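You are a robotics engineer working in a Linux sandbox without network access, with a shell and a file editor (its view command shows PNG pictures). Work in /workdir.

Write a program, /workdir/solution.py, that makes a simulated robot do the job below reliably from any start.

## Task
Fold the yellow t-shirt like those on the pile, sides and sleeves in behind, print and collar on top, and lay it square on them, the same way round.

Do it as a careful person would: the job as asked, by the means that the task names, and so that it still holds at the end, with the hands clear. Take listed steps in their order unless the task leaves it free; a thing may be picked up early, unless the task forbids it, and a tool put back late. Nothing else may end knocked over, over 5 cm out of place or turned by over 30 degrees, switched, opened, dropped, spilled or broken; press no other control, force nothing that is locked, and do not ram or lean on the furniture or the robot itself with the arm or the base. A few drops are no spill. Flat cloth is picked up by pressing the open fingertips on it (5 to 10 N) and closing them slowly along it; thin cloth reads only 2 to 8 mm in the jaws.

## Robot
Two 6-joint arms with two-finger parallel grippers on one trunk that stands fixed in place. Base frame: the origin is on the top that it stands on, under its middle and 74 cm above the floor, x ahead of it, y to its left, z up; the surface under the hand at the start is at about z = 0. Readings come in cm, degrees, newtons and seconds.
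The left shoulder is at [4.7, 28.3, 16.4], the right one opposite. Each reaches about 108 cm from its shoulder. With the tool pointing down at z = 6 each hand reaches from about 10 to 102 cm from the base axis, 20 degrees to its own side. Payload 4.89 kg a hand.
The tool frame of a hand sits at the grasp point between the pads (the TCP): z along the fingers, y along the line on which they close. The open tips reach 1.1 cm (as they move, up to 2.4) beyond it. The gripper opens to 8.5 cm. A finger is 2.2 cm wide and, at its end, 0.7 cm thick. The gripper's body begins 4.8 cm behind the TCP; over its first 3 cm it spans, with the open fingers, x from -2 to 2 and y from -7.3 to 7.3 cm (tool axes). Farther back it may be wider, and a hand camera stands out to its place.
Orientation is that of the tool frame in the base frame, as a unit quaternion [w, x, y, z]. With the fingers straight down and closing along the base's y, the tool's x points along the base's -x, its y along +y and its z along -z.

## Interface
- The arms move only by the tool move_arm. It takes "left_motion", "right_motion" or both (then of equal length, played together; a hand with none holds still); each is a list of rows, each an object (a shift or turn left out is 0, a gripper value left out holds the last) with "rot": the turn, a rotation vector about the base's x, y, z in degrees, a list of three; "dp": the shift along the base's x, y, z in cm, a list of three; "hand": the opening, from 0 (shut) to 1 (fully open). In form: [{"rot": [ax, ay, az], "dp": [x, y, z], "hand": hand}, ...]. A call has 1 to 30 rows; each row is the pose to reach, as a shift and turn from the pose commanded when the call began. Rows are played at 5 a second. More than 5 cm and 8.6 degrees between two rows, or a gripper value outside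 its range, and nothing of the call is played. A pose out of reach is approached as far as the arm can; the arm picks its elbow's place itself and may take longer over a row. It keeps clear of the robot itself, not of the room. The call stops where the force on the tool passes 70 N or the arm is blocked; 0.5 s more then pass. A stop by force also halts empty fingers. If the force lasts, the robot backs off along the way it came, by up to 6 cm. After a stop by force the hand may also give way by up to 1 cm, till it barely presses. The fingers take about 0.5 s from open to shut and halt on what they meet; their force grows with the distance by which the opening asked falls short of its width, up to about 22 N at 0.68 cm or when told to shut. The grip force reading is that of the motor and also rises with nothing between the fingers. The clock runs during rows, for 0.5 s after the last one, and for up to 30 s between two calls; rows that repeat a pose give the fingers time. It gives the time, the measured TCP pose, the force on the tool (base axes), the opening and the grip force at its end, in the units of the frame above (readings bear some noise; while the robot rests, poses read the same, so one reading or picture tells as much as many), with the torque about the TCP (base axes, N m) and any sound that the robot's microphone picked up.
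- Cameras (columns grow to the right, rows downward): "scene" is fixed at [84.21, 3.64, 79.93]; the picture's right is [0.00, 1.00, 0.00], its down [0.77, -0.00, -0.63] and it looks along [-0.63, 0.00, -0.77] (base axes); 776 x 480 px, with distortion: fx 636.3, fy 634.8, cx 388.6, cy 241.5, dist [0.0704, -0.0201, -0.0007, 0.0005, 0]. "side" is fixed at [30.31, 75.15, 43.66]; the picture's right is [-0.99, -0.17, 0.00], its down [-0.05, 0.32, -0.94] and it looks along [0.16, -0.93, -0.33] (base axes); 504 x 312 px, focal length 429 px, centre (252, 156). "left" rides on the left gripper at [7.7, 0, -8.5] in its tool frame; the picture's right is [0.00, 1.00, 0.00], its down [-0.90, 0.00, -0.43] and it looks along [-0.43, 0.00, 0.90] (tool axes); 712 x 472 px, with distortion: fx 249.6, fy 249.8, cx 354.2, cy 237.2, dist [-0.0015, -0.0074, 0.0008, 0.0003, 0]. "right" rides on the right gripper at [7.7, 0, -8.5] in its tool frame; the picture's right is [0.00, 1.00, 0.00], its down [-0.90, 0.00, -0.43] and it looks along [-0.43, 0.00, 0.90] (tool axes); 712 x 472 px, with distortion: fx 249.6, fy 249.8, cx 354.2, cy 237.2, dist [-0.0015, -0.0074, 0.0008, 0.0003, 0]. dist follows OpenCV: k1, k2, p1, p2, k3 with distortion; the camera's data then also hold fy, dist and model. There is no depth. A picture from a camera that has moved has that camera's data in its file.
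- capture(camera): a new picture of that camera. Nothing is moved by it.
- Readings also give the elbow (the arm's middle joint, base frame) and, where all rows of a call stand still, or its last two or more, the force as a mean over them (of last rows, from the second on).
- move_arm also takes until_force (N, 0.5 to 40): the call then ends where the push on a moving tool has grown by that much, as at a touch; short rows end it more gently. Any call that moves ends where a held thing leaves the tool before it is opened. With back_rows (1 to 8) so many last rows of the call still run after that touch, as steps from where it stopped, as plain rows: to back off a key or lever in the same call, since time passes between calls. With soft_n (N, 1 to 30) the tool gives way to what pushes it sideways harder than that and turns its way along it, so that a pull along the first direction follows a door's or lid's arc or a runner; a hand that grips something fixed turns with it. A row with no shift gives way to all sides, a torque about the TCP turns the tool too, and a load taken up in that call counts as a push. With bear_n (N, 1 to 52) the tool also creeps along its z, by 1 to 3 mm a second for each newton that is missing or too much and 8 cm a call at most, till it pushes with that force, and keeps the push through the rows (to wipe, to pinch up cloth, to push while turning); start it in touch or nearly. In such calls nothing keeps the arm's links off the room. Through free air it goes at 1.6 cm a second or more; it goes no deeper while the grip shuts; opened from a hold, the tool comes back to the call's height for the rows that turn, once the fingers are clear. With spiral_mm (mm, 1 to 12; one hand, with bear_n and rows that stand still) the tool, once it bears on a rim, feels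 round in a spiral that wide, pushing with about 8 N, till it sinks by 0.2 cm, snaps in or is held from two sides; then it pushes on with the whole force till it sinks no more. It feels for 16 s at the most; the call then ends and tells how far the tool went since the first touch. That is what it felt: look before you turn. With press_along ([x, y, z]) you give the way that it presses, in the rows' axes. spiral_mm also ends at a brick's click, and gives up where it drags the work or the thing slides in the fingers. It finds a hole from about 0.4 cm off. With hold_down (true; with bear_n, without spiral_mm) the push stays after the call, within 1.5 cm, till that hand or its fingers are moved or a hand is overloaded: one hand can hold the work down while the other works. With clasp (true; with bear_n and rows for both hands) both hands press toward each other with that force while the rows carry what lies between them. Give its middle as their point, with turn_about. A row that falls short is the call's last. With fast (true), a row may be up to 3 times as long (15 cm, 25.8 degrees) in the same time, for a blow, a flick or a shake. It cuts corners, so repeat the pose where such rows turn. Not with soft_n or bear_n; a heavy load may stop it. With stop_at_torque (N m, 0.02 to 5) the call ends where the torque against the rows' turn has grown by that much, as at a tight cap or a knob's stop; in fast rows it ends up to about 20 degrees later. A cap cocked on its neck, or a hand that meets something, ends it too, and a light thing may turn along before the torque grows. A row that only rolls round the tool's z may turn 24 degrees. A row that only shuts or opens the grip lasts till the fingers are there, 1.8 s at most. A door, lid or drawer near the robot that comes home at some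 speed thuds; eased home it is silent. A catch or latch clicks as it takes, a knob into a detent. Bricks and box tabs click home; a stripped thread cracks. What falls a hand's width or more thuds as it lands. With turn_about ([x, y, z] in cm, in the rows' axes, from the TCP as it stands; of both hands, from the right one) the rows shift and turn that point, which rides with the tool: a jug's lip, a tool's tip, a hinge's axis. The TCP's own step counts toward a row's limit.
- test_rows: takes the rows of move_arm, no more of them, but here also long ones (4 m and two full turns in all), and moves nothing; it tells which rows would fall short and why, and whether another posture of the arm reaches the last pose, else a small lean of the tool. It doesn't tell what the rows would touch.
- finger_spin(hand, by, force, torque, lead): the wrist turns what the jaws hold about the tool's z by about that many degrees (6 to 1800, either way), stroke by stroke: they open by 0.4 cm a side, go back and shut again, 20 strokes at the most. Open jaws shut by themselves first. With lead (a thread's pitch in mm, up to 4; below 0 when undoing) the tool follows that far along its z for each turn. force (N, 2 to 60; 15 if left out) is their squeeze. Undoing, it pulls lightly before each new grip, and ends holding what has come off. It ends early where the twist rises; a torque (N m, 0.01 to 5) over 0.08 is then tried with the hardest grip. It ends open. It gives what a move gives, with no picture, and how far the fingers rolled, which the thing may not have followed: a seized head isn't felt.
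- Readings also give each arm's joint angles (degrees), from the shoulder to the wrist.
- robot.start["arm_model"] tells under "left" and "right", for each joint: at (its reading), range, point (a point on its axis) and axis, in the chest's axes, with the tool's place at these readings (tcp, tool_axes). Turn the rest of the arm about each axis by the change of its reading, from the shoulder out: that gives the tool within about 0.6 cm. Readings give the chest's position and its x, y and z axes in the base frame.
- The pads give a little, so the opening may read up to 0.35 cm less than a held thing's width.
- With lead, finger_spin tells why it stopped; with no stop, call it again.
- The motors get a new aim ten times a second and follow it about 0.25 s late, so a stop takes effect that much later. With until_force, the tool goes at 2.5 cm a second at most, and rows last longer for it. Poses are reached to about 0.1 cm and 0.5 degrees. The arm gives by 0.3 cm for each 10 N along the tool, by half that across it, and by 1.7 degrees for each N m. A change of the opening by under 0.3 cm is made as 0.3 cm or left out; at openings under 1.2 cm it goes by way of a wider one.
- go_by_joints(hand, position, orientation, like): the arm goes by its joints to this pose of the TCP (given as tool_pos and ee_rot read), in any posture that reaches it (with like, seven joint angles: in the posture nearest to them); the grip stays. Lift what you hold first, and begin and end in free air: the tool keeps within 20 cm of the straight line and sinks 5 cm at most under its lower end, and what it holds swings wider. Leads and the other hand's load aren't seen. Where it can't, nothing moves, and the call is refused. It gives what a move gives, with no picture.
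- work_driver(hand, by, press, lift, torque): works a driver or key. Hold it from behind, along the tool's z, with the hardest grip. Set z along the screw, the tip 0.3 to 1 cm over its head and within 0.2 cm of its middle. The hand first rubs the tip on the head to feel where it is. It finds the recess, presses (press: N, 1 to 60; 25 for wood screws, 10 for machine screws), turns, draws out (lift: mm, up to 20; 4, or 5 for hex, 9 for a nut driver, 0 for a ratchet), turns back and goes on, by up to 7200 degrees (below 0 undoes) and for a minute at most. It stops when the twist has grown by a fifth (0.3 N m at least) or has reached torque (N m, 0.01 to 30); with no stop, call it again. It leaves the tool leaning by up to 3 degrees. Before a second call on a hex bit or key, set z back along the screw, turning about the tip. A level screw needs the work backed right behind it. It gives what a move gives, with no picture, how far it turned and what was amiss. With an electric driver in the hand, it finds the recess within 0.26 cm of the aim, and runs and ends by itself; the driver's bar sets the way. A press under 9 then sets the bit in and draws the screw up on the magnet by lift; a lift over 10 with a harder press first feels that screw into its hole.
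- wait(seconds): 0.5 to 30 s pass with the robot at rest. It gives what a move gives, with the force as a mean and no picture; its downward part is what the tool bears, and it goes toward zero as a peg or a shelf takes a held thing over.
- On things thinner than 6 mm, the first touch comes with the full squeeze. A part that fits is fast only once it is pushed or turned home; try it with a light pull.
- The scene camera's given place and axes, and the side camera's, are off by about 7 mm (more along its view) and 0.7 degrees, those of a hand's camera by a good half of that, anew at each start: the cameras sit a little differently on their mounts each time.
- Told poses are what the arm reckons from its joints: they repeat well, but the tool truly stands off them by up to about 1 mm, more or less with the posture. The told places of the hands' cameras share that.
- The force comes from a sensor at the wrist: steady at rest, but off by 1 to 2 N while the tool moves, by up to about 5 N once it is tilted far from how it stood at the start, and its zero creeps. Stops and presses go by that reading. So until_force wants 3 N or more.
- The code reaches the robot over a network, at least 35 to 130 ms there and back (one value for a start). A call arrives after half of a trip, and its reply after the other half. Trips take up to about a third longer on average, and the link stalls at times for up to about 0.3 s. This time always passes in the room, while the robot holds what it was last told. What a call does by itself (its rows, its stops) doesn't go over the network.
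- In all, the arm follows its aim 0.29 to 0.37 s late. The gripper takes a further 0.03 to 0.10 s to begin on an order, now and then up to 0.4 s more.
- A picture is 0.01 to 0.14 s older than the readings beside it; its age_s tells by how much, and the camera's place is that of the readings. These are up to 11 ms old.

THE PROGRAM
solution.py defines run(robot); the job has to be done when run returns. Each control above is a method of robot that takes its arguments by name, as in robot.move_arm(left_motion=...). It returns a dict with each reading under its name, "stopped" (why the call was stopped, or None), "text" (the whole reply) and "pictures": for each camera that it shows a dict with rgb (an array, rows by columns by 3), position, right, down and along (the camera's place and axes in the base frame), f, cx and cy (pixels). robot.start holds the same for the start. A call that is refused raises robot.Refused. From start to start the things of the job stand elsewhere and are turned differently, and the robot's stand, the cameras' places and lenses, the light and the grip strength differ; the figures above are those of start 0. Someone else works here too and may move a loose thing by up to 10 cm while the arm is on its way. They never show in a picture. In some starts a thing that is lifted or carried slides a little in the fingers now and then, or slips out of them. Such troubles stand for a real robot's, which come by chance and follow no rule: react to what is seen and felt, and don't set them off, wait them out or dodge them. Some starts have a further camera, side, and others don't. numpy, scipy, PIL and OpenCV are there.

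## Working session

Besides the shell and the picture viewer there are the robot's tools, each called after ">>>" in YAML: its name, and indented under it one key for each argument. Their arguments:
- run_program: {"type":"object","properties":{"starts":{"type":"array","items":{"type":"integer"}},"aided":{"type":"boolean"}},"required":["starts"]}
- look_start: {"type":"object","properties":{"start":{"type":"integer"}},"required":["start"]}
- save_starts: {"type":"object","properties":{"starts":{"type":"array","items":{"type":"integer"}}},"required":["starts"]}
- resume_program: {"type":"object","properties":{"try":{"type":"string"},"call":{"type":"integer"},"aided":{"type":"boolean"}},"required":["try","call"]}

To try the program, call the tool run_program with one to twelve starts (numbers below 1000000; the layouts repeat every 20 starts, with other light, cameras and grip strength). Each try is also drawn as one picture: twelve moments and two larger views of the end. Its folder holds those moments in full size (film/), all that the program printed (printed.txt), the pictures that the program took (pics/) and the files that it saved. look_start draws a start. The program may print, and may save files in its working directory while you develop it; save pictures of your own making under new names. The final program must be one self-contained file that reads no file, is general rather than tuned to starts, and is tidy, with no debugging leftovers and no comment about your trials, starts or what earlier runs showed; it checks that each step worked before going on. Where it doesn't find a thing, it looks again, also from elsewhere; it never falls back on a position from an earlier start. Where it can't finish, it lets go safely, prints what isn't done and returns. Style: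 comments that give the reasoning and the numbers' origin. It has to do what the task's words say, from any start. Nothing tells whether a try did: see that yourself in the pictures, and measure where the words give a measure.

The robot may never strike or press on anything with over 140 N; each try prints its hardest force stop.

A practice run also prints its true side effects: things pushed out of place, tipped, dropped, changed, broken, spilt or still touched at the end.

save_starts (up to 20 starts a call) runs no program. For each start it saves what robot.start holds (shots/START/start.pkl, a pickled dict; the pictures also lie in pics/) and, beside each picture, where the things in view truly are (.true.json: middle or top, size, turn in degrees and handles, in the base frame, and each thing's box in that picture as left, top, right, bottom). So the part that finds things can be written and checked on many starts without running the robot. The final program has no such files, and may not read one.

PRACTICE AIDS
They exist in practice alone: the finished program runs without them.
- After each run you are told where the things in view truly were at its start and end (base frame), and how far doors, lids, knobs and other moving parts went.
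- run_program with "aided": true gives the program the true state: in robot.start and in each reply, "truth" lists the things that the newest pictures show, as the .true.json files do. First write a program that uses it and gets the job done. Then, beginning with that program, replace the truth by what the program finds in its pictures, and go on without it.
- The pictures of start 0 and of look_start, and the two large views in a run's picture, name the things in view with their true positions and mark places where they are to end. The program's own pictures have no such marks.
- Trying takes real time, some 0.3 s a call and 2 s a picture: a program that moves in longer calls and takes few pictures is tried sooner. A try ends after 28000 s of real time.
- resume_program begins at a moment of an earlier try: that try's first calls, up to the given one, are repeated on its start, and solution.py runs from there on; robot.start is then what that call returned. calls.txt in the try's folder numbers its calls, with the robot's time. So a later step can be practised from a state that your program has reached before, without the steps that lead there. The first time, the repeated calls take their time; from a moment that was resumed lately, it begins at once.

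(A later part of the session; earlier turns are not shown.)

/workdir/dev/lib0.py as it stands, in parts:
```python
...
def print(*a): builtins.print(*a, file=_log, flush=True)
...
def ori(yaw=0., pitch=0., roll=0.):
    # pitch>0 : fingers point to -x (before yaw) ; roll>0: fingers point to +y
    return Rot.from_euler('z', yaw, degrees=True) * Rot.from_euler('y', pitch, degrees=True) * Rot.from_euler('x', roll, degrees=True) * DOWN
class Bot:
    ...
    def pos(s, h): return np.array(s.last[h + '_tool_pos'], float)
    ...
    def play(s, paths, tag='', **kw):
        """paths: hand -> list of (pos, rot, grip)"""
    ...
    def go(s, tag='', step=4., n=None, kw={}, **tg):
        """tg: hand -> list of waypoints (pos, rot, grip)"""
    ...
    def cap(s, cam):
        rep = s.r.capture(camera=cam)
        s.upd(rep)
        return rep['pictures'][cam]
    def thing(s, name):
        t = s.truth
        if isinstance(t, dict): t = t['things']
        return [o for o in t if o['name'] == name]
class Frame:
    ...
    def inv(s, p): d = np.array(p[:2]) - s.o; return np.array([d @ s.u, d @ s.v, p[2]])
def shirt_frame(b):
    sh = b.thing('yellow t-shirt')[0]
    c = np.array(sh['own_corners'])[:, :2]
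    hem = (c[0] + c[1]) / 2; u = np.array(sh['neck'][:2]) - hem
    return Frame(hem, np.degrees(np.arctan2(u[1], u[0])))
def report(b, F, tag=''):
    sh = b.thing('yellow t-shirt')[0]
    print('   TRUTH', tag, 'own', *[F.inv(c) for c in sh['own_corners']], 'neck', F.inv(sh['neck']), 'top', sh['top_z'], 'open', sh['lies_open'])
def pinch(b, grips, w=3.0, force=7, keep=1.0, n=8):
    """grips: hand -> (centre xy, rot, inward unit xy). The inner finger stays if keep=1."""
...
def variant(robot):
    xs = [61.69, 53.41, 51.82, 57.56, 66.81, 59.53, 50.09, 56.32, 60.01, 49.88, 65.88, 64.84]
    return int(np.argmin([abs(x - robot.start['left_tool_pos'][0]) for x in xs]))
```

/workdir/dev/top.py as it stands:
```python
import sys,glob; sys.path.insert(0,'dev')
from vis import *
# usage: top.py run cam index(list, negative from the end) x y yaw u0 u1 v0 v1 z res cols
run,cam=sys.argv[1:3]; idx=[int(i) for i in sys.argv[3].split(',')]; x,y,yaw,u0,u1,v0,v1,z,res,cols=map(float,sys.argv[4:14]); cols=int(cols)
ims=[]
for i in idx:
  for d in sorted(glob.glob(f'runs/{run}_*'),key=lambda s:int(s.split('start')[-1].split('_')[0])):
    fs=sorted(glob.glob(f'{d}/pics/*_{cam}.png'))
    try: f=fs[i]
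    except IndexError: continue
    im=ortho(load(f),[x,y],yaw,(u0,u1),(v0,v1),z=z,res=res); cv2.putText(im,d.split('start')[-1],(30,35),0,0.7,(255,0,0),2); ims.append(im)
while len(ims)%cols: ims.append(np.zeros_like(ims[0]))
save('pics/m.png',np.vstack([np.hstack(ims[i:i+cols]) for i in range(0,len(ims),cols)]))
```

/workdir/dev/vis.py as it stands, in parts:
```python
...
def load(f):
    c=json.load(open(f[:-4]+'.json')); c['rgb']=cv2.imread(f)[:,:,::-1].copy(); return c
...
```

```bash
cd /workdir; ls runs/008*; cat runs/008*/log.txt | cut -c1-900
```

```text
calls.txt
film
film.png
log.txt
pics
printed.txt
solution.py
[3.4] to stop=None | l [39.97 14.96 12.05] F[ 0.1 -0.3  0.5] w3.4 g0.0 | r [ 40.05 -15.    12.01] F[-0.2  0.1 -0.3] w3.4 g0.1
{'stopped': None, 'text': 'every row is in reach', 'every row is in reach': '', 'pictures': {}} 3.8436026573181152
20 0 7.5 | every row is in reach | other: every row is in reach 4.3
20 0 6.5 | every row is in reach | other: every row is in reach 4.8
20 0 5.5 | every row is in reach | other: every row is in reach 5.2
20 0 4.5 | every row is in reach | other: every row is in reach 5.6
20 8 7.5 | every row is in reach | other: every row is in reach 6.0
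20 8 6.5 | every row is in reach | other: left hand would fall short: ro 6.6
20 8 5.5 | every row is in reach | other: left hand would fall short: ro 7.2
20 8 4.5 | every row is in reach | other: left hand would fall short: ro 7.7
20 16 7.5 | every row is in reach | other: left hand would fall short: ro 8.4
20 16 6.5 | every row is in reach | other: left hand would fall short: ro 8.9
20 16 5.5 | every row is in reach | other: left hand would fall short: ro 9.5
20 16 4.5 | every row is in reach | other: left hand would fall short: ro 10.0
55 0 7.5 | every row is in reach | other: every row is in reach 10.5
55 0 6.5 | every row is in reach | other: every row is in reach 10.9
55 0 5.5 | every row is in reach | other: every row is in reach 11.3
55 0 4.5 | every row is in reach | other: every row is in reach 11.8
55 8 7.5 | every row is in reach | other: left hand would fall short: ro 12.2
55 8 6.5 | every row is in reach | other: left hand would fall short: ro 13.7
55 8 5.5 | every row is in reach | other: left hand would fall short: ro 14.1
55 8 4.5 | every row is in reach | other: left hand would fall short: ro 14.7
55 16 7.5 | every row is in reach | other: left hand would fall short: ro 15.2
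55 16 6.5 | every row is in reach | other: left hand would fall short: ro 15.7
55 16 5.5 | every row is in reach | other: left hand would fall short: ro 16.3
55 16 4.5 | every row is in reach | other: left hand would fall short: ro 16.8
[7.0] to stop=None | l [40.07  4.85 11.88] F[-0.9 31.4 -0.8] w3.4 g0.0 | r [39.98 -4.67 11.95] F[  0.8 -31.4  -0.2] w3.4 g0.1
time_s: 7.0
left_tool_pos: [40.07, 4.85, 11.88]
left_ee_rot: [0.022, 0.707, 0.707, -0.022]
left_ft_force: [-0.9, 31.4, -0.8]
left_torque: [-2.73, -0.12, -0.01]
left_grip_width: 3.4
left_gripper_force: 0.0
left_joint angles: [30.5, 7.5, 0.0, 118.1, 127.5, 86.9, -59.4]
left_elbow: [10.39, 38.6, 58.51]
right_tool_pos: [39.98, -4.67, 11.95]
right_ee_rot: [-0.023, 0.707, -0.706, -0.023]
right_ft_force: [0.8, -31.4, -0.2]
right_torque: [2.76, 0.12, -0.07]
right_grip_width: 3.4
right_gripper_force: 0.1
right_joint angles: [30.7, 7.5, 0.0, 118.0, 127.5, 86.8, -59.4]
right_elbow: [10.4, -38.61, 58.51]
left joints allow a turn about the tool's z of: [110.0, -230.0]
right joints allow a turn about the tool's z of: [230.0, -110.0]
chest position: [0.0, 0.01, 16.42]
chest axes: [[1.0, 0.0, 0.0], [0.0, 1.0, 0.0], [0.0, 0.0, 1.0]]
```

```bash
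cd /workdir; cat > dev/f1.py <<'EOF'
def side_fold(b, F, sg, V):
    near, far = ('left', 'right') if sg > 0 else ('right', 'left')
    ins = V['ins']; w = ins + V['gap']; vf = 9.0
    ang = 31.0
    ns = np.array([-np.sin(np.radians(ang)), sg * np.cos(np.radians(ang))])
    e = np.array([27.8, sg * 22.5]) - V['along'] * np.array([np.cos(np.radians(ang)), sg * np.sin(np.radians(ang))])
    cs = e - ns * (ins - w / 2); ch = np.array([V['uh'], sg * (15.05 - (ins - w / 2))])
    syaw = sg * ang
    b.go('to', **{near: (F(*cs, 10), ori(F.yaw + syaw), w / 8.52), far: (F(*ch, 10), ori(F.yaw), w / 8.52)})
    pinch(b, {near: (F(*cs, 0), ori(F.yaw + syaw), -(ns[0] * F.u + ns[1] * F.v)), far: (F(*ch, 0), ori(F.yaw), -sg * F.v)}, w=w, keep=1.0, force=V.get('f', 7))
    g = {h: F.inv(b.pos(h)) for h in (near, far)}
    N = 14
    paths = {near: [], far: []}
    for i in range(1, N + 1):
        t = i / N; th = np.pi * t
        for h in paths:
            v0 = abs(g[h][1]); v1 = 2 * vf - v0 + (V['sloop'] if h == near else V['loop'])
            rad = (v0 - v1) / 2
            v = (v0 + v1) / 2 + rad * np.cos(th); z = 0.2 + (rad + 1) * np.sin(th) * (V['sh'] if h == near else V['h']) + V['zend'] * t
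            y = F.yaw + (syaw * (1 - 2 * t) if h == near else 0)
            R = ori(y, 0, sg * V['tilt'] * t)
            paths[h].append((F(g[h][0] + (V['du'] * t if h == near else 0), sg * v, z) - R.apply([0, 0, 2.4]), R, 0))
    b.play(paths, 'arc'); report(b, F, 'laid')
    b.go('open', n=3, **{h: (b.pos(h) + [0, 0, 1.2 * np.sin(np.radians(V['tilt']))], None, 0.3) for h in paths})
    b.go('up', step=2, **{h: [(b.pos(h) + np.r_[-sg * F.v * 3, 1.5], None, None), (b.pos(h) + np.r_[-sg * F.v * 4, 8], None, None)] for h in paths})
    look(b, F); report(b, F, 'done')
def look(b, F, u=22):
    b.go('away', right=(F(25, -28, 26), ori(F.yaw, 0), 1), left=(F(u, 18, 28), ori(F.yaw, 12), 1))
    b.go('away', left=(F(u, 0, 28), ori(F.yaw, 8), 1))
    b.cap('left')
def reframe(b, F):
    sh = b.thing('yellow t-shirt')[0]
    c = np.array(sh['own_corners'][0][:2]); n = np.array(sh['neck'][:2])
    d = n - c; yaw = np.degrees(np.arctan2(d[1], d[0]) - np.arctan2(15.05, 38.55))
    G = Frame(n, yaw); return Frame(G(-38.55, 0, 0), yaw)
def half_fold(b, F, V):
    ins = V['hins']; w = ins + V['hgap']; vg = V['hv']
    sgs = {'left': 1, 'right': -1}
    b.go('to', **{h: (F(ins - w / 2, s * 14, 14), ori(F.yaw - s * 90), w / 8.52) for h, s in sgs.items()})
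    pinch(b, {h: (F(ins - w / 2, s * vg, 0), ori(F.yaw - s * 90), F.u) for h, s in sgs.items()}, w=w, keep=1.0, force=V.get('hf', 7))
    b.cap('right'); report(b, F, 'pinched')
    g = {h: F.inv(b.pos(h)) for h in sgs}
    N = 24; paths = {h: [] for h in sgs}
    for i in range(1, N + 1):
        t = i / N; th = np.pi * t
        for h, s in sgs.items():
            u0 = g[h][0]; u1 = V['hu']; rad = (u1 - u0) / 2
            R = Rot.from_rotvec(np.r_[F.v, 0] * V['htilt'] * t, degrees=True) * ori(F.yaw - s * 90)
            paths[h].append((F((u0 + u1) / 2 - rad * np.cos(th), s * vg, 0.2 + rad * np.sin(th) * V['hh'] + 2.0 * t) - R.apply([0, 0, 2.4]), R, 0))
    b.play(paths, 'arc'); b.cap('side'); b.cap('right'); report(b, F, 'laid')
    b.go('open', n=3, **{h: (b.pos(h) + [0, 0, 1.2 * np.sin(np.radians(V['htilt']))], None, 0.35) for h in paths})
    b.go('up', step=2, **{h: [(b.pos(h) + np.r_[F.u * 3, 2], None, None), (b.pos(h) + np.r_[F.u * 3, 8], None, None)] for h in paths})
    b.go('apart', **{h: (F(28, s * 18, 20), ori(F.yaw - s * 90), None) for h, s in sgs.items()})
    look(b, F, 28); b.cap('side'); report(b, F, 'done')
BASE = dict(ins=2.7, gap=0.8, h=0.9, sh=0.8, tilt=40, loop=1.3, sloop=3.5, uh=2.5, du=0, along=0, zend=1.2,
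            hins=3.0, hgap=0.8, hv=6.5, hu=34, hh=0.8, htilt=30)
EOF
cat > dev/e5.py <<'EOF'
def run(robot):
    b = Bot(robot); F = shirt_frame(b); t0 = time.time()
    V = dict(BASE, **[{}, dict(sloop=4.5, hins=3.6), dict(sh=0.55, hins=2.5), dict(du=1.5, hgap=1.5, hh=0.6), dict(along=1.8, hh=0.95), dict(along=1.8, du=1.5, hf=10), dict(tilt=55, htilt=15), dict(zend=2.2, tilt=50, hins=4.2), dict(along=3, sloop=2.5, hgap=-0.5, hins=3.5), dict(along=1.8, tilt=55, sh=0.6, sloop=2.5, hu=35.5)][variant(robot)])
    print(V, F.o, F.yaw)
    side_fold(b, F, 1, V); print(time.time() - t0)
    F = reframe(b, F); print('F', F.o, F.yaw)
    side_fold(b, F, -1, V); print(time.time() - t0)
    F = shirt_frame(b); F = Frame(F(-0.3, 0, 0), F.yaw); print('F', F.o, F.yaw)
    half_fold(b, F, V); print(time.time() - t0)
EOF
cat dev/lib0.py dev/f1.py dev/e5.py > solution.py
```

```text
(no output)
```

>>> run_program:
  starts: [0,20,40,60,80,100,120,140,160,180]
  aided: true

```text
start 0: the program ran to its end; ended at 65 s after 35 calls; force stops 0; side effects: none; picture: runs/009_start0/film.png
truly, at the start (base frame, cm): yellow t-shirt middle [39.6, 5.7, 0.2], its own corners (two of the hem, then the upper outer ends) [[22.8, -13.4, 0.2], [16.3, 16.0, 0.3], [44.5, 30.4, 0.3], [54.4, -14.6, 0.3]], the middle of its top edge [57.2, 9.6, 0.2], 100% lying open; folded yellow t-shirt middle [42.8, -33.2, 3.0], turned -118.0 degrees; folded yellow t-shirt middle [42.5, -34.0, 1.0], turned -121.0 degrees; silk primula pot middle [74.0, 52.8, 6.5], turned -90.0 degrees
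truly, at the end (base frame, cm): yellow t-shirt middle [46.1, 7.7, 1.1], its own corners (two of the hem, then the upper outer ends) [[56.3, 4.0, 0.6], [53.7, 15.2, 0.7], [47.5, 7.6, 1.1], [47.5, 10.0, 2.4]], the middle of its top edge [56.2, 9.9, 0.2], 32% lying open; folded yellow t-shirt middle [42.8, -33.2, 3.0], turned -118.0 degrees; folded yellow t-shirt middle [42.5, -34.0, 1.0], turned -121.0 degrees

start 20: the program ran to its end; ended at 64 s after 35 calls; force stops 0; side effects: none; picture: runs/009_start20/film.png
truly, at the start (base frame, cm): yellow t-shirt middle [39.6, 5.7, 0.2], its own corners (two of the hem, then the upper outer ends) [[22.8, -13.4, 0.2], [16.3, 16.0, 0.3], [44.5, 30.4, 0.3], [54.4, -14.6, 0.3]], the middle of its top edge [57.2, 9.6, 0.2], 100% lying open; folded yellow t-shirt middle [42.8, -33.2, 3.0], turned -118.0 degrees; silk primula pot middle [74.0, 52.8, 6.5], turned -90.0 degrees; folded yellow t-shirt middle [42.5, -34.0, 1.0], turned -121.0 degrees
truly, at the end (base frame, cm): yellow t-shirt middle [46.4, 7.4, 1.1], its own corners (two of the hem, then the upper outer ends) [[57.4, 4.2, 0.5], [54.7, 14.9, 0.9], [48.1, 5.8, 1.0], [47.7, 9.4, 1.6]], the middle of its top edge [56.0, 9.7, 0.2], 31% lying open; folded yellow t-shirt middle [42.8, -33.2, 3.0], turned -118.0 degrees; folded yellow t-shirt middle [42.5, -34.0, 1.0], turned -121.0 degrees

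start 40: the program ran to its end; ended at 62 s after 35 calls; force stops 0; side effects: none; picture: runs/009_start40/film.png
truly, at the start (base frame, cm): yellow t-shirt middle [39.6, 5.7, 0.2], its own corners (two of the hem, then the upper outer ends) [[22.8, -13.4, 0.2], [16.3, 16.0, 0.3], [44.5, 30.4, 0.3], [54.4, -14.6, 0.3]], the middle of its top edge [57.2, 9.6, 0.2], 100% lying open; folded yellow t-shirt middle [42.8, -33.2, 3.0], turned -118.0 degrees; folded yellow t-shirt middle [42.5, -34.0, 1.0], turned -121.0 degrees; silk primula pot middle [74.0, 52.8, 6.5], turned -90.0 degrees
truly, at the end (base frame, cm): yellow t-shirt middle [46.2, 7.8, 1.1], its own corners (two of the hem, then the upper outer ends) [[56.8, 4.0, 0.5], [54.3, 15.5, 0.6], [48.7, 6.4, 0.6], [48.5, 10.3, 1.1]], the middle of its top edge [56.2, 10.0, 0.2], 32% lying open; folded yellow t-shirt middle [42.8, -33.2, 3.0], turned -118.0 degrees; folded yellow t-shirt middle [42.5, -34.0, 1.0], turned -121.0 degrees

start 60: the program ran to its end; ended at 64 s after 35 calls; force stops 0; side effects: none; picture: runs/009_start60/film.png
truly, at the start (base frame, cm): yellow t-shirt middle [39.6, 5.7, 0.2], its own corners (two of the hem, then the upper outer ends) [[22.8, -13.4, 0.2], [16.3, 16.0, 0.3], [44.5, 30.4, 0.3], [54.4, -14.6, 0.3]], the middle of its top edge [57.2, 9.6, 0.2], 100% lying open; folded yellow t-shirt middle [42.8, -33.2, 3.0], turned -118.0 degrees; folded yellow t-shirt middle [42.5, -34.0, 1.0], turned -121.0 degrees; silk primula pot middle [74.0, 52.8, 6.5], turned -90.0 degrees
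truly, at the end (base frame, cm): yellow t-shirt middle [46.5, 7.6, 1.2], its own corners (two of the hem, then the upper outer ends) [[57.1, 4.6, 0.7], [54.3, 13.6, 0.6], [49.6, 7.4, 1.2], [49.2, 10.9, 2.3]], the middle of its top edge [56.2, 9.4, 0.2], 30% lying open; folded yellow t-shirt middle [42.8, -33.2, 3.0], turned -118.0 degrees; folded yellow t-shirt middle [42.5, -34.0, 1.0], turned -121.0 degrees

start 80: the program ran to its end; ended at 70 s after 35 calls; force stops 0; side effects: none; picture: runs/009_start80/film.png
truly, at the start (base frame, cm): yellow t-shirt middle [39.6, 5.7, 0.2], its own corners (two of the hem, then the upper outer ends) [[22.8, -13.4, 0.2], [16.3, 16.0, 0.3], [44.5, 30.4, 0.3], [54.4, -14.6, 0.3]], the middle of its top edge [57.2, 9.6, 0.2], 100% lying open; silk primula pot middle [74.0, 52.8, 6.5], turned -90.0 degrees; folded yellow t-shirt middle [42.8, -33.2, 3.0], turned -118.0 degrees; folded yellow t-shirt middle [42.5, -34.0, 1.0], turned -121.0 degrees
truly, at the end (base frame, cm): yellow t-shirt middle [46.4, 7.6, 1.2], its own corners (two of the hem, then the upper outer ends) [[57.4, 3.9, 0.5], [54.6, 14.7, 0.6], [47.3, 7.2, 1.6], [47.1, 8.9, 3.2]], the middle of its top edge [56.2, 9.8, 0.2], 31% lying open; folded yellow t-shirt middle [42.8, -33.2, 3.0], turned -118.0 degrees; folded yellow t-shirt middle [42.5, -34.0, 1.0], turned -121.0 degrees

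start 100: the program ran to its end; ended at 65 s after 35 calls; force stops 0; side effects: none; picture: runs/009_start100/film.png
truly, at the start (base frame, cm): yellow t-shirt middle [39.6, 5.7, 0.2], its own corners (two of the hem, then the upper outer ends) [[22.8, -13.4, 0.2], [16.3, 16.0, 0.3], [44.5, 30.4, 0.3], [54.4, -14.6, 0.3]], the middle of its top edge [57.2, 9.6, 0.2], 100% lying open; folded yellow t-shirt middle [42.8, -33.2, 3.0], turned -118.0 degrees; silk primula pot middle [74.0, 52.8, 6.5], turned -90.0 degrees; folded yellow t-shirt middle [42.5, -34.0, 1.0], turned -121.0 degrees
truly, at the end (base frame, cm): yellow t-shirt middle [46.5, 7.4, 1.2], its own corners (two of the hem, then the upper outer ends) [[56.5, 4.5, 0.6], [54.2, 14.2, 0.7], [49.4, 7.5, 1.3], [48.9, 10.1, 2.5]], the middle of its top edge [56.4, 9.6, 0.2], 31% lying open; folded yellow t-shirt middle [42.8, -33.2, 3.0], turned -118.0 degrees; folded yellow t-shirt middle [42.5, -34.0, 1.0], turned -121.0 degrees

start 120: the program crashed; ended at 39 s after 23 calls; force stops 0; side effects: none; picture: runs/009_start120/film.png
truly, at the start (base frame, cm): yellow t-shirt middle [39.6, 5.7, 0.2], its own corners (two of the hem, then the upper outer ends) [[22.8, -13.4, 0.2], [16.3, 16.0, 0.3], [44.5, 30.4, 0.3], [54.4, -14.6, 0.3]], the middle of its top edge [57.2, 9.6, 0.2], 100% lying open; folded yellow t-shirt middle [42.8, -33.2, 3.0], turned -118.0 degrees; folded yellow t-shirt middle [42.5, -34.0, 1.0], turned -121.0 degrees; silk primula pot middle [74.0, 52.8, 6.5], turned -90.0 degrees
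truly, at the end (base frame, cm): yellow t-shirt middle [39.0, 5.6, 0.6], its own corners (two of the hem, then the upper outer ends) [[20.6, -3.1, 1.5], [18.6, 6.7, 1.6], [48.6, 5.2, 1.1], [46.4, 0.3, 3.9]], the middle of its top edge [56.6, 9.5, 0.2], 60% lying open; folded yellow t-shirt middle [42.8, -33.2, 3.0], turned -118.0 degrees; folded yellow t-shirt middle [42.5, -34.0, 1.0], turned -121.0 degrees
Traceback (most recent call last):
  File "solution.py", line 167, in run
    half_fold(b, F, V); print(time.time() - t0)
    ~~~~~~~~~^^^^^^^^^
  File "solution.py", line 142, in half_fold
    pinch(b, {h: (F(ins - w / 2, s * vg, 0), ori(F.yaw - s * 90), F.u) for h, s in sgs.items()}, w=w, keep=1.0, force=V.get('hf', 7))
    ~~~~~^^^^^^^^^^^^^^^^^^^^^^^^^^^^^^^^^^^^^^^^^^^^^^^^^^^^^^^^^^^^^^^^^^^^^^^^^^^^^^^^^^^^^^^^^^^^^^^^^^^^^^^^^^^^^^^^^^^^^^^^^^^^
  File "solution.py", line 94, in pinch
    b.play({h: [(np.r_[c[:2], 2.55], r, None)] * 4 for h, (c, r, d) in grips.items()}, 'bear', bear_n=force)
    ~~~~~~^^^^^^^^^^^^^^^^^^^^^^^^^^^^^^^^^^^^^^^^^^^^^^^^^^^^^^^^^^^^^^^^^^^^^^^^^^^^^^^^^^^^^^^^^^^^^^^^^^
  File "solution.py", line 37, in play
    s.upd(s.r.move_arm(**args, **kw))
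          ~~~~~~~~~~~~^^^^^^^^^^^^^^
Refused: row 1 steps farther than a row can; nothing moved

start 140: the program crashed; ended at 41 s after 23 calls; force stops 0; side effects: none; picture: runs/009_start140/film.png
truly, at the start (base frame, cm): yellow t-shirt middle [39.6, 5.7, 0.2], its own corners (two of the hem, then the upper outer ends) [[22.8, -13.4, 0.2], [16.3, 16.0, 0.3], [44.5, 30.4, 0.3], [54.4, -14.6, 0.3]], the middle of its top edge [57.2, 9.6, 0.2], 100% lying open; folded yellow t-shirt middle [42.8, -33.2, 3.0], turned -118.0 degrees; folded yellow t-shirt middle [42.5, -34.0, 1.0], turned -121.0 degrees; silk primula pot middle [74.0, 52.8, 6.5], turned -90.0 degrees
truly, at the end (base frame, cm): yellow t-shirt middle [39.1, 5.7, 0.6], its own corners (two of the hem, then the upper outer ends) [[20.7, -3.1, 1.7], [18.3, 6.2, 1.6], [48.9, 4.2, 0.8], [48.0, 10.7, 1.5]], the middle of its top edge [56.7, 9.4, 0.2], 60% lying open; folded yellow t-shirt middle [42.8, -33.2, 3.0], turned -118.0 degrees; folded yellow t-shirt middle [42.5, -34.0, 1.0], turned -121.0 degrees
Traceback (most recent call last):
  File "solution.py", line 167, in run
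    half_fold(b, F, V); print(time.time() - t0)
    ~~~~~~~~~^^^^^^^^^
  File "solution.py", line 142, in half_fold
    pinch(b, {h: (F(ins - w / 2, s * vg, 0), ori(F.yaw - s * 90), F.u) for h, s in sgs.items()}, w=w, keep=1.0, force=V.get('hf', 7))
    ~~~~~^^^^^^^^^^^^^^^^^^^^^^^^^^^^^^^^^^^^^^^^^^^^^^^^^^^^^^^^^^^^^^^^^^^^^^^^^^^^^^^^^^^^^^^^^^^^^^^^^^^^^^^^^^^^^^^^^^^^^^^^^^^^
  File "solution.py", line 94, in pinch
    b.play({h: [(np.r_[c[:2], 2.55], r, None)] * 4 for h, (c, r, d) in grips.items()}, 'bear', bear_n=force)
    ~~~~~~^^^^^^^^^^^^^^^^^^^^^^^^^^^^^^^^^^^^^^^^^^^^^^^^^^^^^^^^^^^^^^^^^^^^^^^^^^^^^^^^^^^^^^^^^^^^^^^^^^
  File "solution.py", line 37, in play
    s.upd(s.r.move_arm(**args, **kw))
          ~~~~~~~~~~~~^^^^^^^^^^^^^^
Refused: row 1 steps farther than a row can; nothing moved

start 160: the program ran to its end; ended at 64 s after 35 calls; force stops 0; side effects: none; picture: runs/009_start160/film.png
truly, at the start (base frame, cm): yellow t-shirt middle [39.6, 5.7, 0.2], its own corners (two of the hem, then the upper outer ends) [[22.8, -13.4, 0.2], [16.3, 16.0, 0.3], [44.5, 30.4, 0.3], [54.4, -14.6, 0.3]], the middle of its top edge [57.2, 9.6, 0.2], 100% lying open; folded yellow t-shirt middle [42.8, -33.2, 3.0], turned -118.0 degrees; folded yellow t-shirt middle [42.5, -34.0, 1.0], turned -121.0 degrees; silk primula pot middle [74.0, 52.8, 6.5], turned -90.0 degrees
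truly, at the end (base frame, cm): yellow t-shirt middle [46.4, 7.7, 1.2], its own corners (two of the hem, then the upper outer ends) [[56.0, 5.0, 2.6], [54.7, 15.0, 1.4], [48.2, 5.4, 0.9], [47.9, 10.3, 1.6]], the middle of its top edge [55.7, 9.7, 0.2], 29% lying open; folded yellow t-shirt middle [42.8, -33.2, 3.0], turned -118.0 degrees; folded yellow t-shirt middle [42.5, -34.0, 1.0], turned -121.0 degrees

start 180: the program crashed; ended at 39 s after 23 calls; force stops 0; side effects: none; picture: runs/009_start180/film.png
truly, at the start (base frame, cm): yellow t-shirt middle [39.6, 5.7, 0.2], its own corners (two of the hem, then the upper outer ends) [[22.8, -13.4, 0.2], [16.3, 16.0, 0.3], [44.5, 30.4, 0.3], [54.4, -14.6, 0.3]], the middle of its top edge [57.2, 9.6, 0.2], 100% lying open; folded yellow t-shirt middle [42.8, -33.2, 3.0], turned -118.0 degrees; folded yellow t-shirt middle [42.5, -34.0, 1.0], turned -121.0 degrees; silk primula pot middle [74.0, 52.8, 6.5], turned -90.0 degrees
truly, at the end (base frame, cm): yellow t-shirt middle [38.8, 5.8, 0.6], its own corners (two of the hem, then the upper outer ends) [[20.7, -3.9, 1.0], [18.5, 6.4, 1.5], [47.1, 6.6, 0.7], [47.0, 8.9, 3.3]], the middle of its top edge [56.3, 9.7, 0.2], 60% lying open; folded yellow t-shirt middle [42.8, -33.2, 3.0], turned -118.0 degrees; folded yellow t-shirt middle [42.5, -34.0, 1.0], turned -121.0 degrees
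Traceback (most recent call last):
  File "solution.py", line 167, in run
    half_fold(b, F, V); print(time.time() - t0)
    ~~~~~~~~~^^^^^^^^^
  File "solution.py", line 142, in half_fold
    pinch(b, {h: (F(ins - w / 2, s * vg, 0), ori(F.yaw - s * 90), F.u) for h, s in sgs.items()}, w=w, keep=1.0, force=V.get('hf', 7))
    ~~~~~^^^^^^^^^^^^^^^^^^^^^^^^^^^^^^^^^^^^^^^^^^^^^^^^^^^^^^^^^^^^^^^^^^^^^^^^^^^^^^^^^^^^^^^^^^^^^^^^^^^^^^^^^^^^^^^^^^^^^^^^^^^^
  File "solution.py", line 94, in pinch
    b.play({h: [(np.r_[c[:2], 2.55], r, None)] * 4 for h, (c, r, d) in grips.items()}, 'bear', bear_n=force)
    ~~~~~~^^^^^^^^^^^^^^^^^^^^^^^^^^^^^^^^^^^^^^^^^^^^^^^^^^^^^^^^^^^^^^^^^^^^^^^^^^^^^^^^^^^^^^^^^^^^^^^^^^
  File "solution.py", line 37, in play
    s.upd(s.r.move_arm(**args, **kw))
          ~~~~~~~~~~~~^^^^^^^^^^^^^^
Refused: row 1 steps farther than a row can; nothing moved
```

```bash
cd /workdir; for s in 0 20 40 60 80 100 120 140 160 180; do echo $s $(grep ' pinch ' runs/009_start$s/log.txt | grep -o 'w[0-9.]*' | tr '\n' ' ') $(grep -c 'stop=st' runs/009_start$s/log.txt) $(tail -2 runs/009_start$s/log.txt); done; python3 dev/top.py 009 left 2,-1 19.55 1.3 12.43 -2 42 -11 11 1 8.8 10
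```

```text
0 w0.27 w0.27 w0.32 w0.32 w0.36 w0.41 0 TRUTH done own [36.55 -5.87 0.6 ] [36.49 5.62 0.7 ] [28.77 -0.41 1.1 ] [29.3 1.93 2.4 ] neck [37.76 -0.1 0.2 ] top 3.3 open 0.32 291.82146525382996
20 w0.36 w0.27 w0.32 w0.32 w0.48 w0.36 0 TRUTH done own [37.91 -5.63 0.5 ] [37.53 5.4 0.9 ] [29.16 -2.1 1. ] [29.53 1.5 1.6 ] neck [37.7 0.04 0.2 ] top 3.7 open 0.31 314.1807818412781
40 w0.37 w0.22 w0.44 w0.22 w0.41 w0.41 0 TRUTH done own [37.05 -6. 0.5 ] [36.96 5.77 0.6 ] [29.61 -1.99 0.6 ] [30.22 1.87 1.1 ] neck [37.69 -0. 0.2 ] top 3.7 open 0.32 291.28676867485046
60 w0.41 w0.29 w0.36 w0.36 w0.77 w0.43 0 TRUTH done own [37.4 -4.82 0.7 ] [36.52 4.56 0.6 ] [30.65 -0.53 1.2 ] [30.98 2.98 2.3 ] neck [37.52 0.06 0.2 ] top 4.0 open 0.3 302.52941393852234
80 w0.29 w0.36 w0.31 w0.29 w0.73 w0.65 0 TRUTH done own [37.68 -6. 0.5 ] [37.26 5.15 0.6 ] [28.52 -0.61 1.6 ] [28.69 1.09 3.2 ] neck [37.77 0.02 0.2 ] top 3.6 open 0.31 323.462189912796
100 w0.48 w0.43 w0.43 w0.43 w0.55 w0.65 0 TRUTH done own [37.07 -5.01 0.6 ] [36.88 4.96 0.7 ] [30.77 -0.57 1.3 ] [30.83 2.08 2.5 ] neck [38.06 -0. 0.2 ] top 4.7 open 0.31 307.87729239463806
120 w0.24 w0.36 w0.32 w0.32 1 [38.6] to stop=None | l [25.54 3.86 10.6 ] F[ 0.4 0.6 -0.1] w4.72 g0.1 | r [44.12 2.21 9.2 ] F[ 1.1 -1.8 1.4] w3.76 g0.1 [39.3] over stop=stopped in row 1 (left hand): the arm was blocked (arm near the other arm); the commanded pose is now the measured one | l [25.53 3.86 10.6 ] F[0.3 0.2 0. ] w4.72 g0.0 | r [44.11 2.21 9.2 ] F[ 1.1 -1.6 1.2] w3.76 g0.1
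140 w0.39 w0.31 w0.39 w0.36 1 [40.5] to stop=None | l [23.81 3.23 10.16] F[ 1.6 -0.5 0.2] w4.56 g0.1 | r [42.87 5.67 10.2 ] F[ 1.2 -1.9 0.7] w3.39 g0.0 [41.3] over stop=stopped in row 1 (left hand): the arm was blocked (arm near the other arm); the commanded pose is now the measured one | l [23.81 3.23 10.16] F[ 1.3 -0.4 0.1] w4.56 g0.1 | r [42.87 5.67 10.2 ] F[ 1.5 -2. 0.6] w3.39 g0.0
160 w0.33 w0.33 w0.37 w0.37 w0.63 w0.63 0 TRUTH done own [36.73 -4.63 2.6 ] [37.69 5.4 1.4 ] [29.22 -2.51 0.9 ] [30.02 2.34 1.6 ] neck [37.49 0.01 0.2 ] top 4.2 open 0.29 333.9387946128845
180 w0.4 w0.4 w0.33 w0.29 0 [38.2] to stop=None | l [23.86 1.89 7.37] F[0.8 0.1 0.8] w3.96 g0.1 | r [43.08 6.26 7.48] F[-1.2 -1.2 -2.6] w3.19 g0.0 [39.1] over stop=None | l [23.85 1.87 7.37] F[0.9 0.2 0.8] w3.96 g0.1 | r [41.97 5.65 7.48] F[-1.2 -0.8 -2.1] w3.19 g0.0
```

View /workdir/pics/m.png

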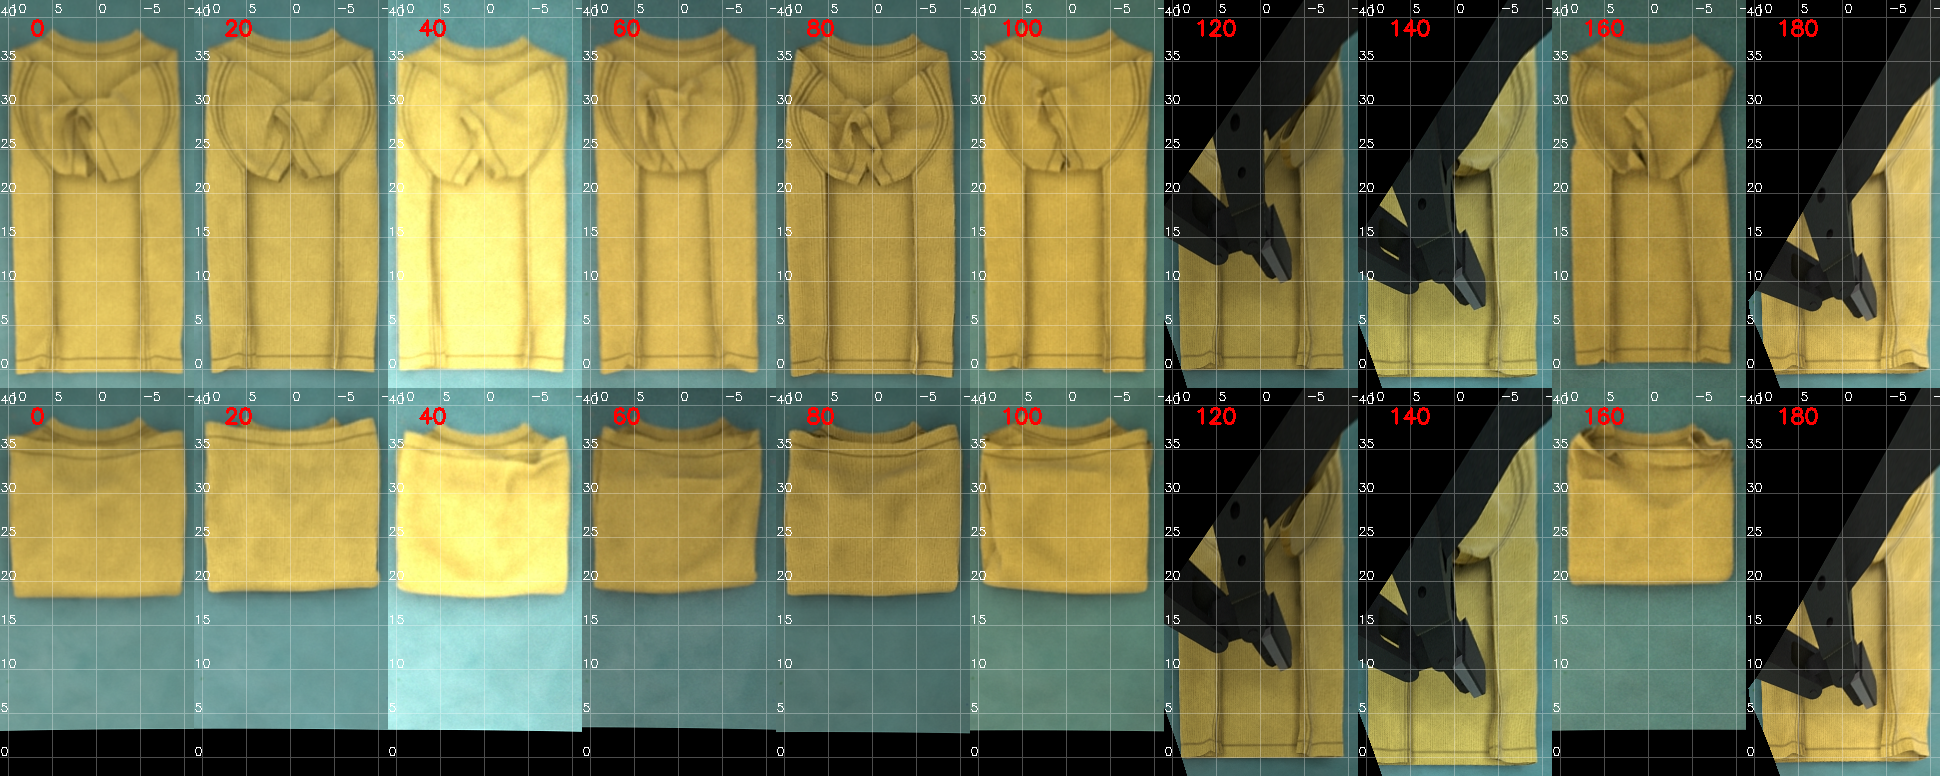

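```bash
cd /workdir; cat > dev/col.py <<'EOF'
import sys,glob; sys.path.insert(0,'dev')
from vis import *
import pickle
for i in list(range(20))+list(range(20,240,20)):
    t=json.load(open(f'shots/{i}/pics/000_scene.true.json'))['things'][0]
    out=[]
    for cam in ('left','right'):
        c=load(f'shots/{i}/pics/000_{cam}.png'); im=cv2.GaussianBlur(c['rgb'],(0,0),1.5).astype(float)
        a=(im[...,0]-im[...,2])/(im.sum(2)+1); g=(im[...,1]-im[...,2])/(im.sum(2)+1)
        m=cv2.erode(((a>0.13)&(g>0.11)).astype('u1'),np.ones((9,9)))>0; m[260:]=0
        tb=cv2.erode((a<-0.05).astype('u1'),np.ones((9,9)))>0
        out.append(f"{cam[0]} shirt {np.median(im[m],0).round() if m.any() else None} a {np.median(a[m]) if m.any() else 0:.2f} g {np.median(g[m]) if m.any() else 0:.2f} table {np.median(im[tb],0).round()} a {np.median(a[tb]):.2f} g {np.median(g[tb]):.2f}")
    print(i,*out)
EOF
python3 dev/col.py
```

```text
0 l shirt [225. 193.  93.] a 0.26 g 0.19 table [ 90. 134. 128.] a -0.11 g 0.02 r shirt [179. 147.  67.] a 0.28 g 0.20 table [58. 85. 79.] a -0.09 g 0.03
1 l shirt [218. 196.  97.] a 0.24 g 0.19 table [ 81. 126. 121.] a -0.12 g 0.02 r shirt [207. 182.  91.] a 0.24 g 0.19 table [ 71. 110. 108.] a -0.12 g 0.01
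2 l shirt [173. 149.  67.] a 0.27 g 0.21 table [ 71. 108.  99.] a -0.10 g 0.03 r shirt [187. 164.  74.] a 0.27 g 0.21 table [ 66. 101.  93.] a -0.10 g 0.03
3 l shirt [192. 178.  87.] a 0.23 g 0.20 table [ 81. 127. 124.] a -0.13 g 0.01 r shirt [204. 184.  92.] a 0.23 g 0.19 table [ 73. 115. 113.] a -0.13 g 0.01
4 l shirt [146. 128.  60.] a 0.26 g 0.20 table [ 77. 118. 113.] a -0.11 g 0.02 r shirt [163. 147.  67.] a 0.25 g 0.21 table [ 72. 110. 104.] a -0.11 g 0.02
5 l shirt [170. 144.  63.] a 0.28 g 0.22 table [ 72. 108.  98.] a -0.08 g 0.04 r shirt [194. 163.  73.] a 0.28 g 0.21 table [ 75. 111. 100.] a -0.08 g 0.04
6 l shirt [174. 152.  75.] a 0.24 g 0.19 table [ 77. 116. 113.] a -0.12 g 0.01 r shirt [195. 171.  82.] a 0.25 g 0.20 table [ 81. 123. 118.] a -0.11 g 0.01
7 l shirt [183. 158.  79.] a 0.25 g 0.19 table [ 74. 111. 110.] a -0.12 g 0.00 r shirt [211. 188.  94.] a 0.24 g 0.19 table [ 73. 115. 115.] a -0.14 g 0.00
8 l shirt [182. 155.  80.] a 0.24 g 0.18 table [ 77. 113. 114.] a -0.12 g -0.00 r shirt [220. 181.  99.] a 0.24 g 0.16 table [ 81. 118. 127.] a -0.14 g -0.03
9 l shirt [252. 229. 121.] a 0.22 g 0.18 table [ 97. 149. 150.] a -0.13 g 0.00 r shirt [211. 192. 103.] a 0.21 g 0.18 table [ 75. 120. 125.] a -0.16 g -0.01
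10 l shirt [215. 183.  87.] a 0.26 g 0.20 table [ 86. 126. 120.] a -0.10 g 0.02 r shirt [164. 141.  66.] a 0.26 g 0.20 table [58. 89. 86.] a -0.12 g 0.01
11 l shirt [230. 223. 139.] a 0.15 g 0.14 table [110. 160. 157.] a -0.11 g 0.01 r shirt [235. 216. 109.] a 0.23 g 0.19 table [108. 167. 168.] a -0.13 g -0.00
12 l shirt [231. 194.  93.] a 0.26 g 0.19 table [ 89. 130. 121.] a -0.09 g 0.03 r shirt [216. 185.  89.] a 0.26 g 0.19 table [ 75. 114. 108.] a -0.11 g 0.02
13 l shirt [236. 210. 103.] a 0.24 g 0.19 table [ 90. 135. 125.] a -0.10 g 0.03 r shirt [226. 193.  90.] a 0.27 g 0.20 table [ 69. 104.  97.] a -0.10 g 0.03
14 l shirt [199. 173.  86.] a 0.25 g 0.19 table [ 86. 128. 125.] a -0.11 g 0.01 r shirt [250. 209. 102.] a 0.26 g 0.19 table [ 99. 142. 137.] a -0.10 g 0.02
15 l shirt [189. 164.  75.] a 0.27 g 0.21 table [ 77. 115. 105.] a -0.09 g 0.04 r shirt [188. 162.  72.] a 0.27 g 0.21 table [ 68. 104.  95.] a -0.10 g 0.03
16 l shirt [209. 192.  97.] a 0.22 g 0.19 table [ 81. 127. 124.] a -0.13 g 0.01 r shirt [239. 227. 121.] a 0.20 g 0.18 table [ 83. 137. 134.] a -0.14 g 0.01
17 l shirt [180. 159.  79.] a 0.24 g 0.19 table [ 74. 115. 113.] a -0.13 g 0.01 r shirt [190. 166.  79.] a 0.25 g 0.20 table [ 74. 115. 111.] a -0.12 g 0.01
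18 l shirt [207. 180.  85.] a 0.26 g 0.20 table [ 83. 127. 122.] a -0.11 g 0.02 r shirt [182. 159.  77.] a 0.25 g 0.20 table [ 70. 109. 106.] a -0.12 g 0.01
19 l shirt [192. 169.  85.] a 0.24 g 0.19 table [ 72. 114. 113.] a -0.13 g 0.00 r shirt [253. 223. 115.] a 0.23 g 0.19 table [ 92. 137. 135.] a -0.12 g 0.00
20 l shirt [220. 191.  96.] a 0.24 g 0.19 table [ 91. 138. 136.] a -0.12 g 0.01 r shirt [182. 160.  77.] a 0.25 g 0.20 table [ 65. 103.  99.] a -0.12 g 0.01
40 l shirt [246. 223. 115.] a 0.23 g 0.19 table [108. 163. 161.] a -0.12 g 0.01 r shirt [254. 253. 136.] a 0.18 g 0.18 table [118. 174. 168.] a -0.11 g 0.01
60 l shirt [192. 162.  78.] a 0.26 g 0.20 table [ 76. 111. 108.] a -0.11 g 0.01 r shirt [230. 197.  97.] a 0.25 g 0.19 table [ 75. 112. 110.] a -0.11 g 0.01
80 l shirt [178. 150.  72.] a 0.26 g 0.19 table [ 70. 104.  99.] a -0.10 g 0.02 r shirt [222. 194. 100.] a 0.23 g 0.18 table [ 83. 127. 128.] a -0.13 g -0.00
100 l shirt [181. 150.  65.] a 0.29 g 0.22 table [ 74. 108.  95.] a -0.07 g 0.05 r shirt [170. 144.  62.] a 0.29 g 0.22 table [59. 90. 81.] a -0.09 g 0.04
120 l shirt [179. 159.  77.] a 0.24 g 0.20 table [ 74. 117. 115.] a -0.13 g 0.01 r shirt [195. 172.  83.] a 0.25 g 0.19 table [ 72. 112. 108.] a -0.12 g 0.01
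140 l shirt [201. 190.  98.] a 0.21 g 0.19 table [ 79. 132. 134.] a -0.15 g -0.01 r shirt [204. 188.  97.] a 0.22 g 0.19 table [ 74. 121. 121.] a -0.15 g 0.00
160 l shirt [189. 157.  69.] a 0.29 g 0.21 table [ 77. 114. 102.] a -0.08 g 0.04 r shirt [196. 173.  79.] a 0.26 g 0.21 table [ 66. 105.  96.] a -0.11 g 0.03
180 l shirt [254. 230. 117.] a 0.23 g 0.19 table [114. 171. 169.] a -0.11 g 0.01 r shirt [215. 185.  91.] a 0.25 g 0.19 table [ 87. 130. 124.] a -0.11 g 0.02
200 l shirt [215. 195. 102.] a 0.22 g 0.18 table [ 86. 133. 132.] a -0.13 g 0.00 r shirt [214. 193. 100.] a 0.22 g 0.18 table [ 71. 115. 117.] a -0.14 g -0.00
220 l shirt [238. 220. 112.] a 0.22 g 0.19 table [101. 155. 150.] a -0.11 g 0.01 r shirt [240. 214. 107.] a 0.24 g 0.19 table [ 83. 127. 120.] a -0.11 g 0.02
```

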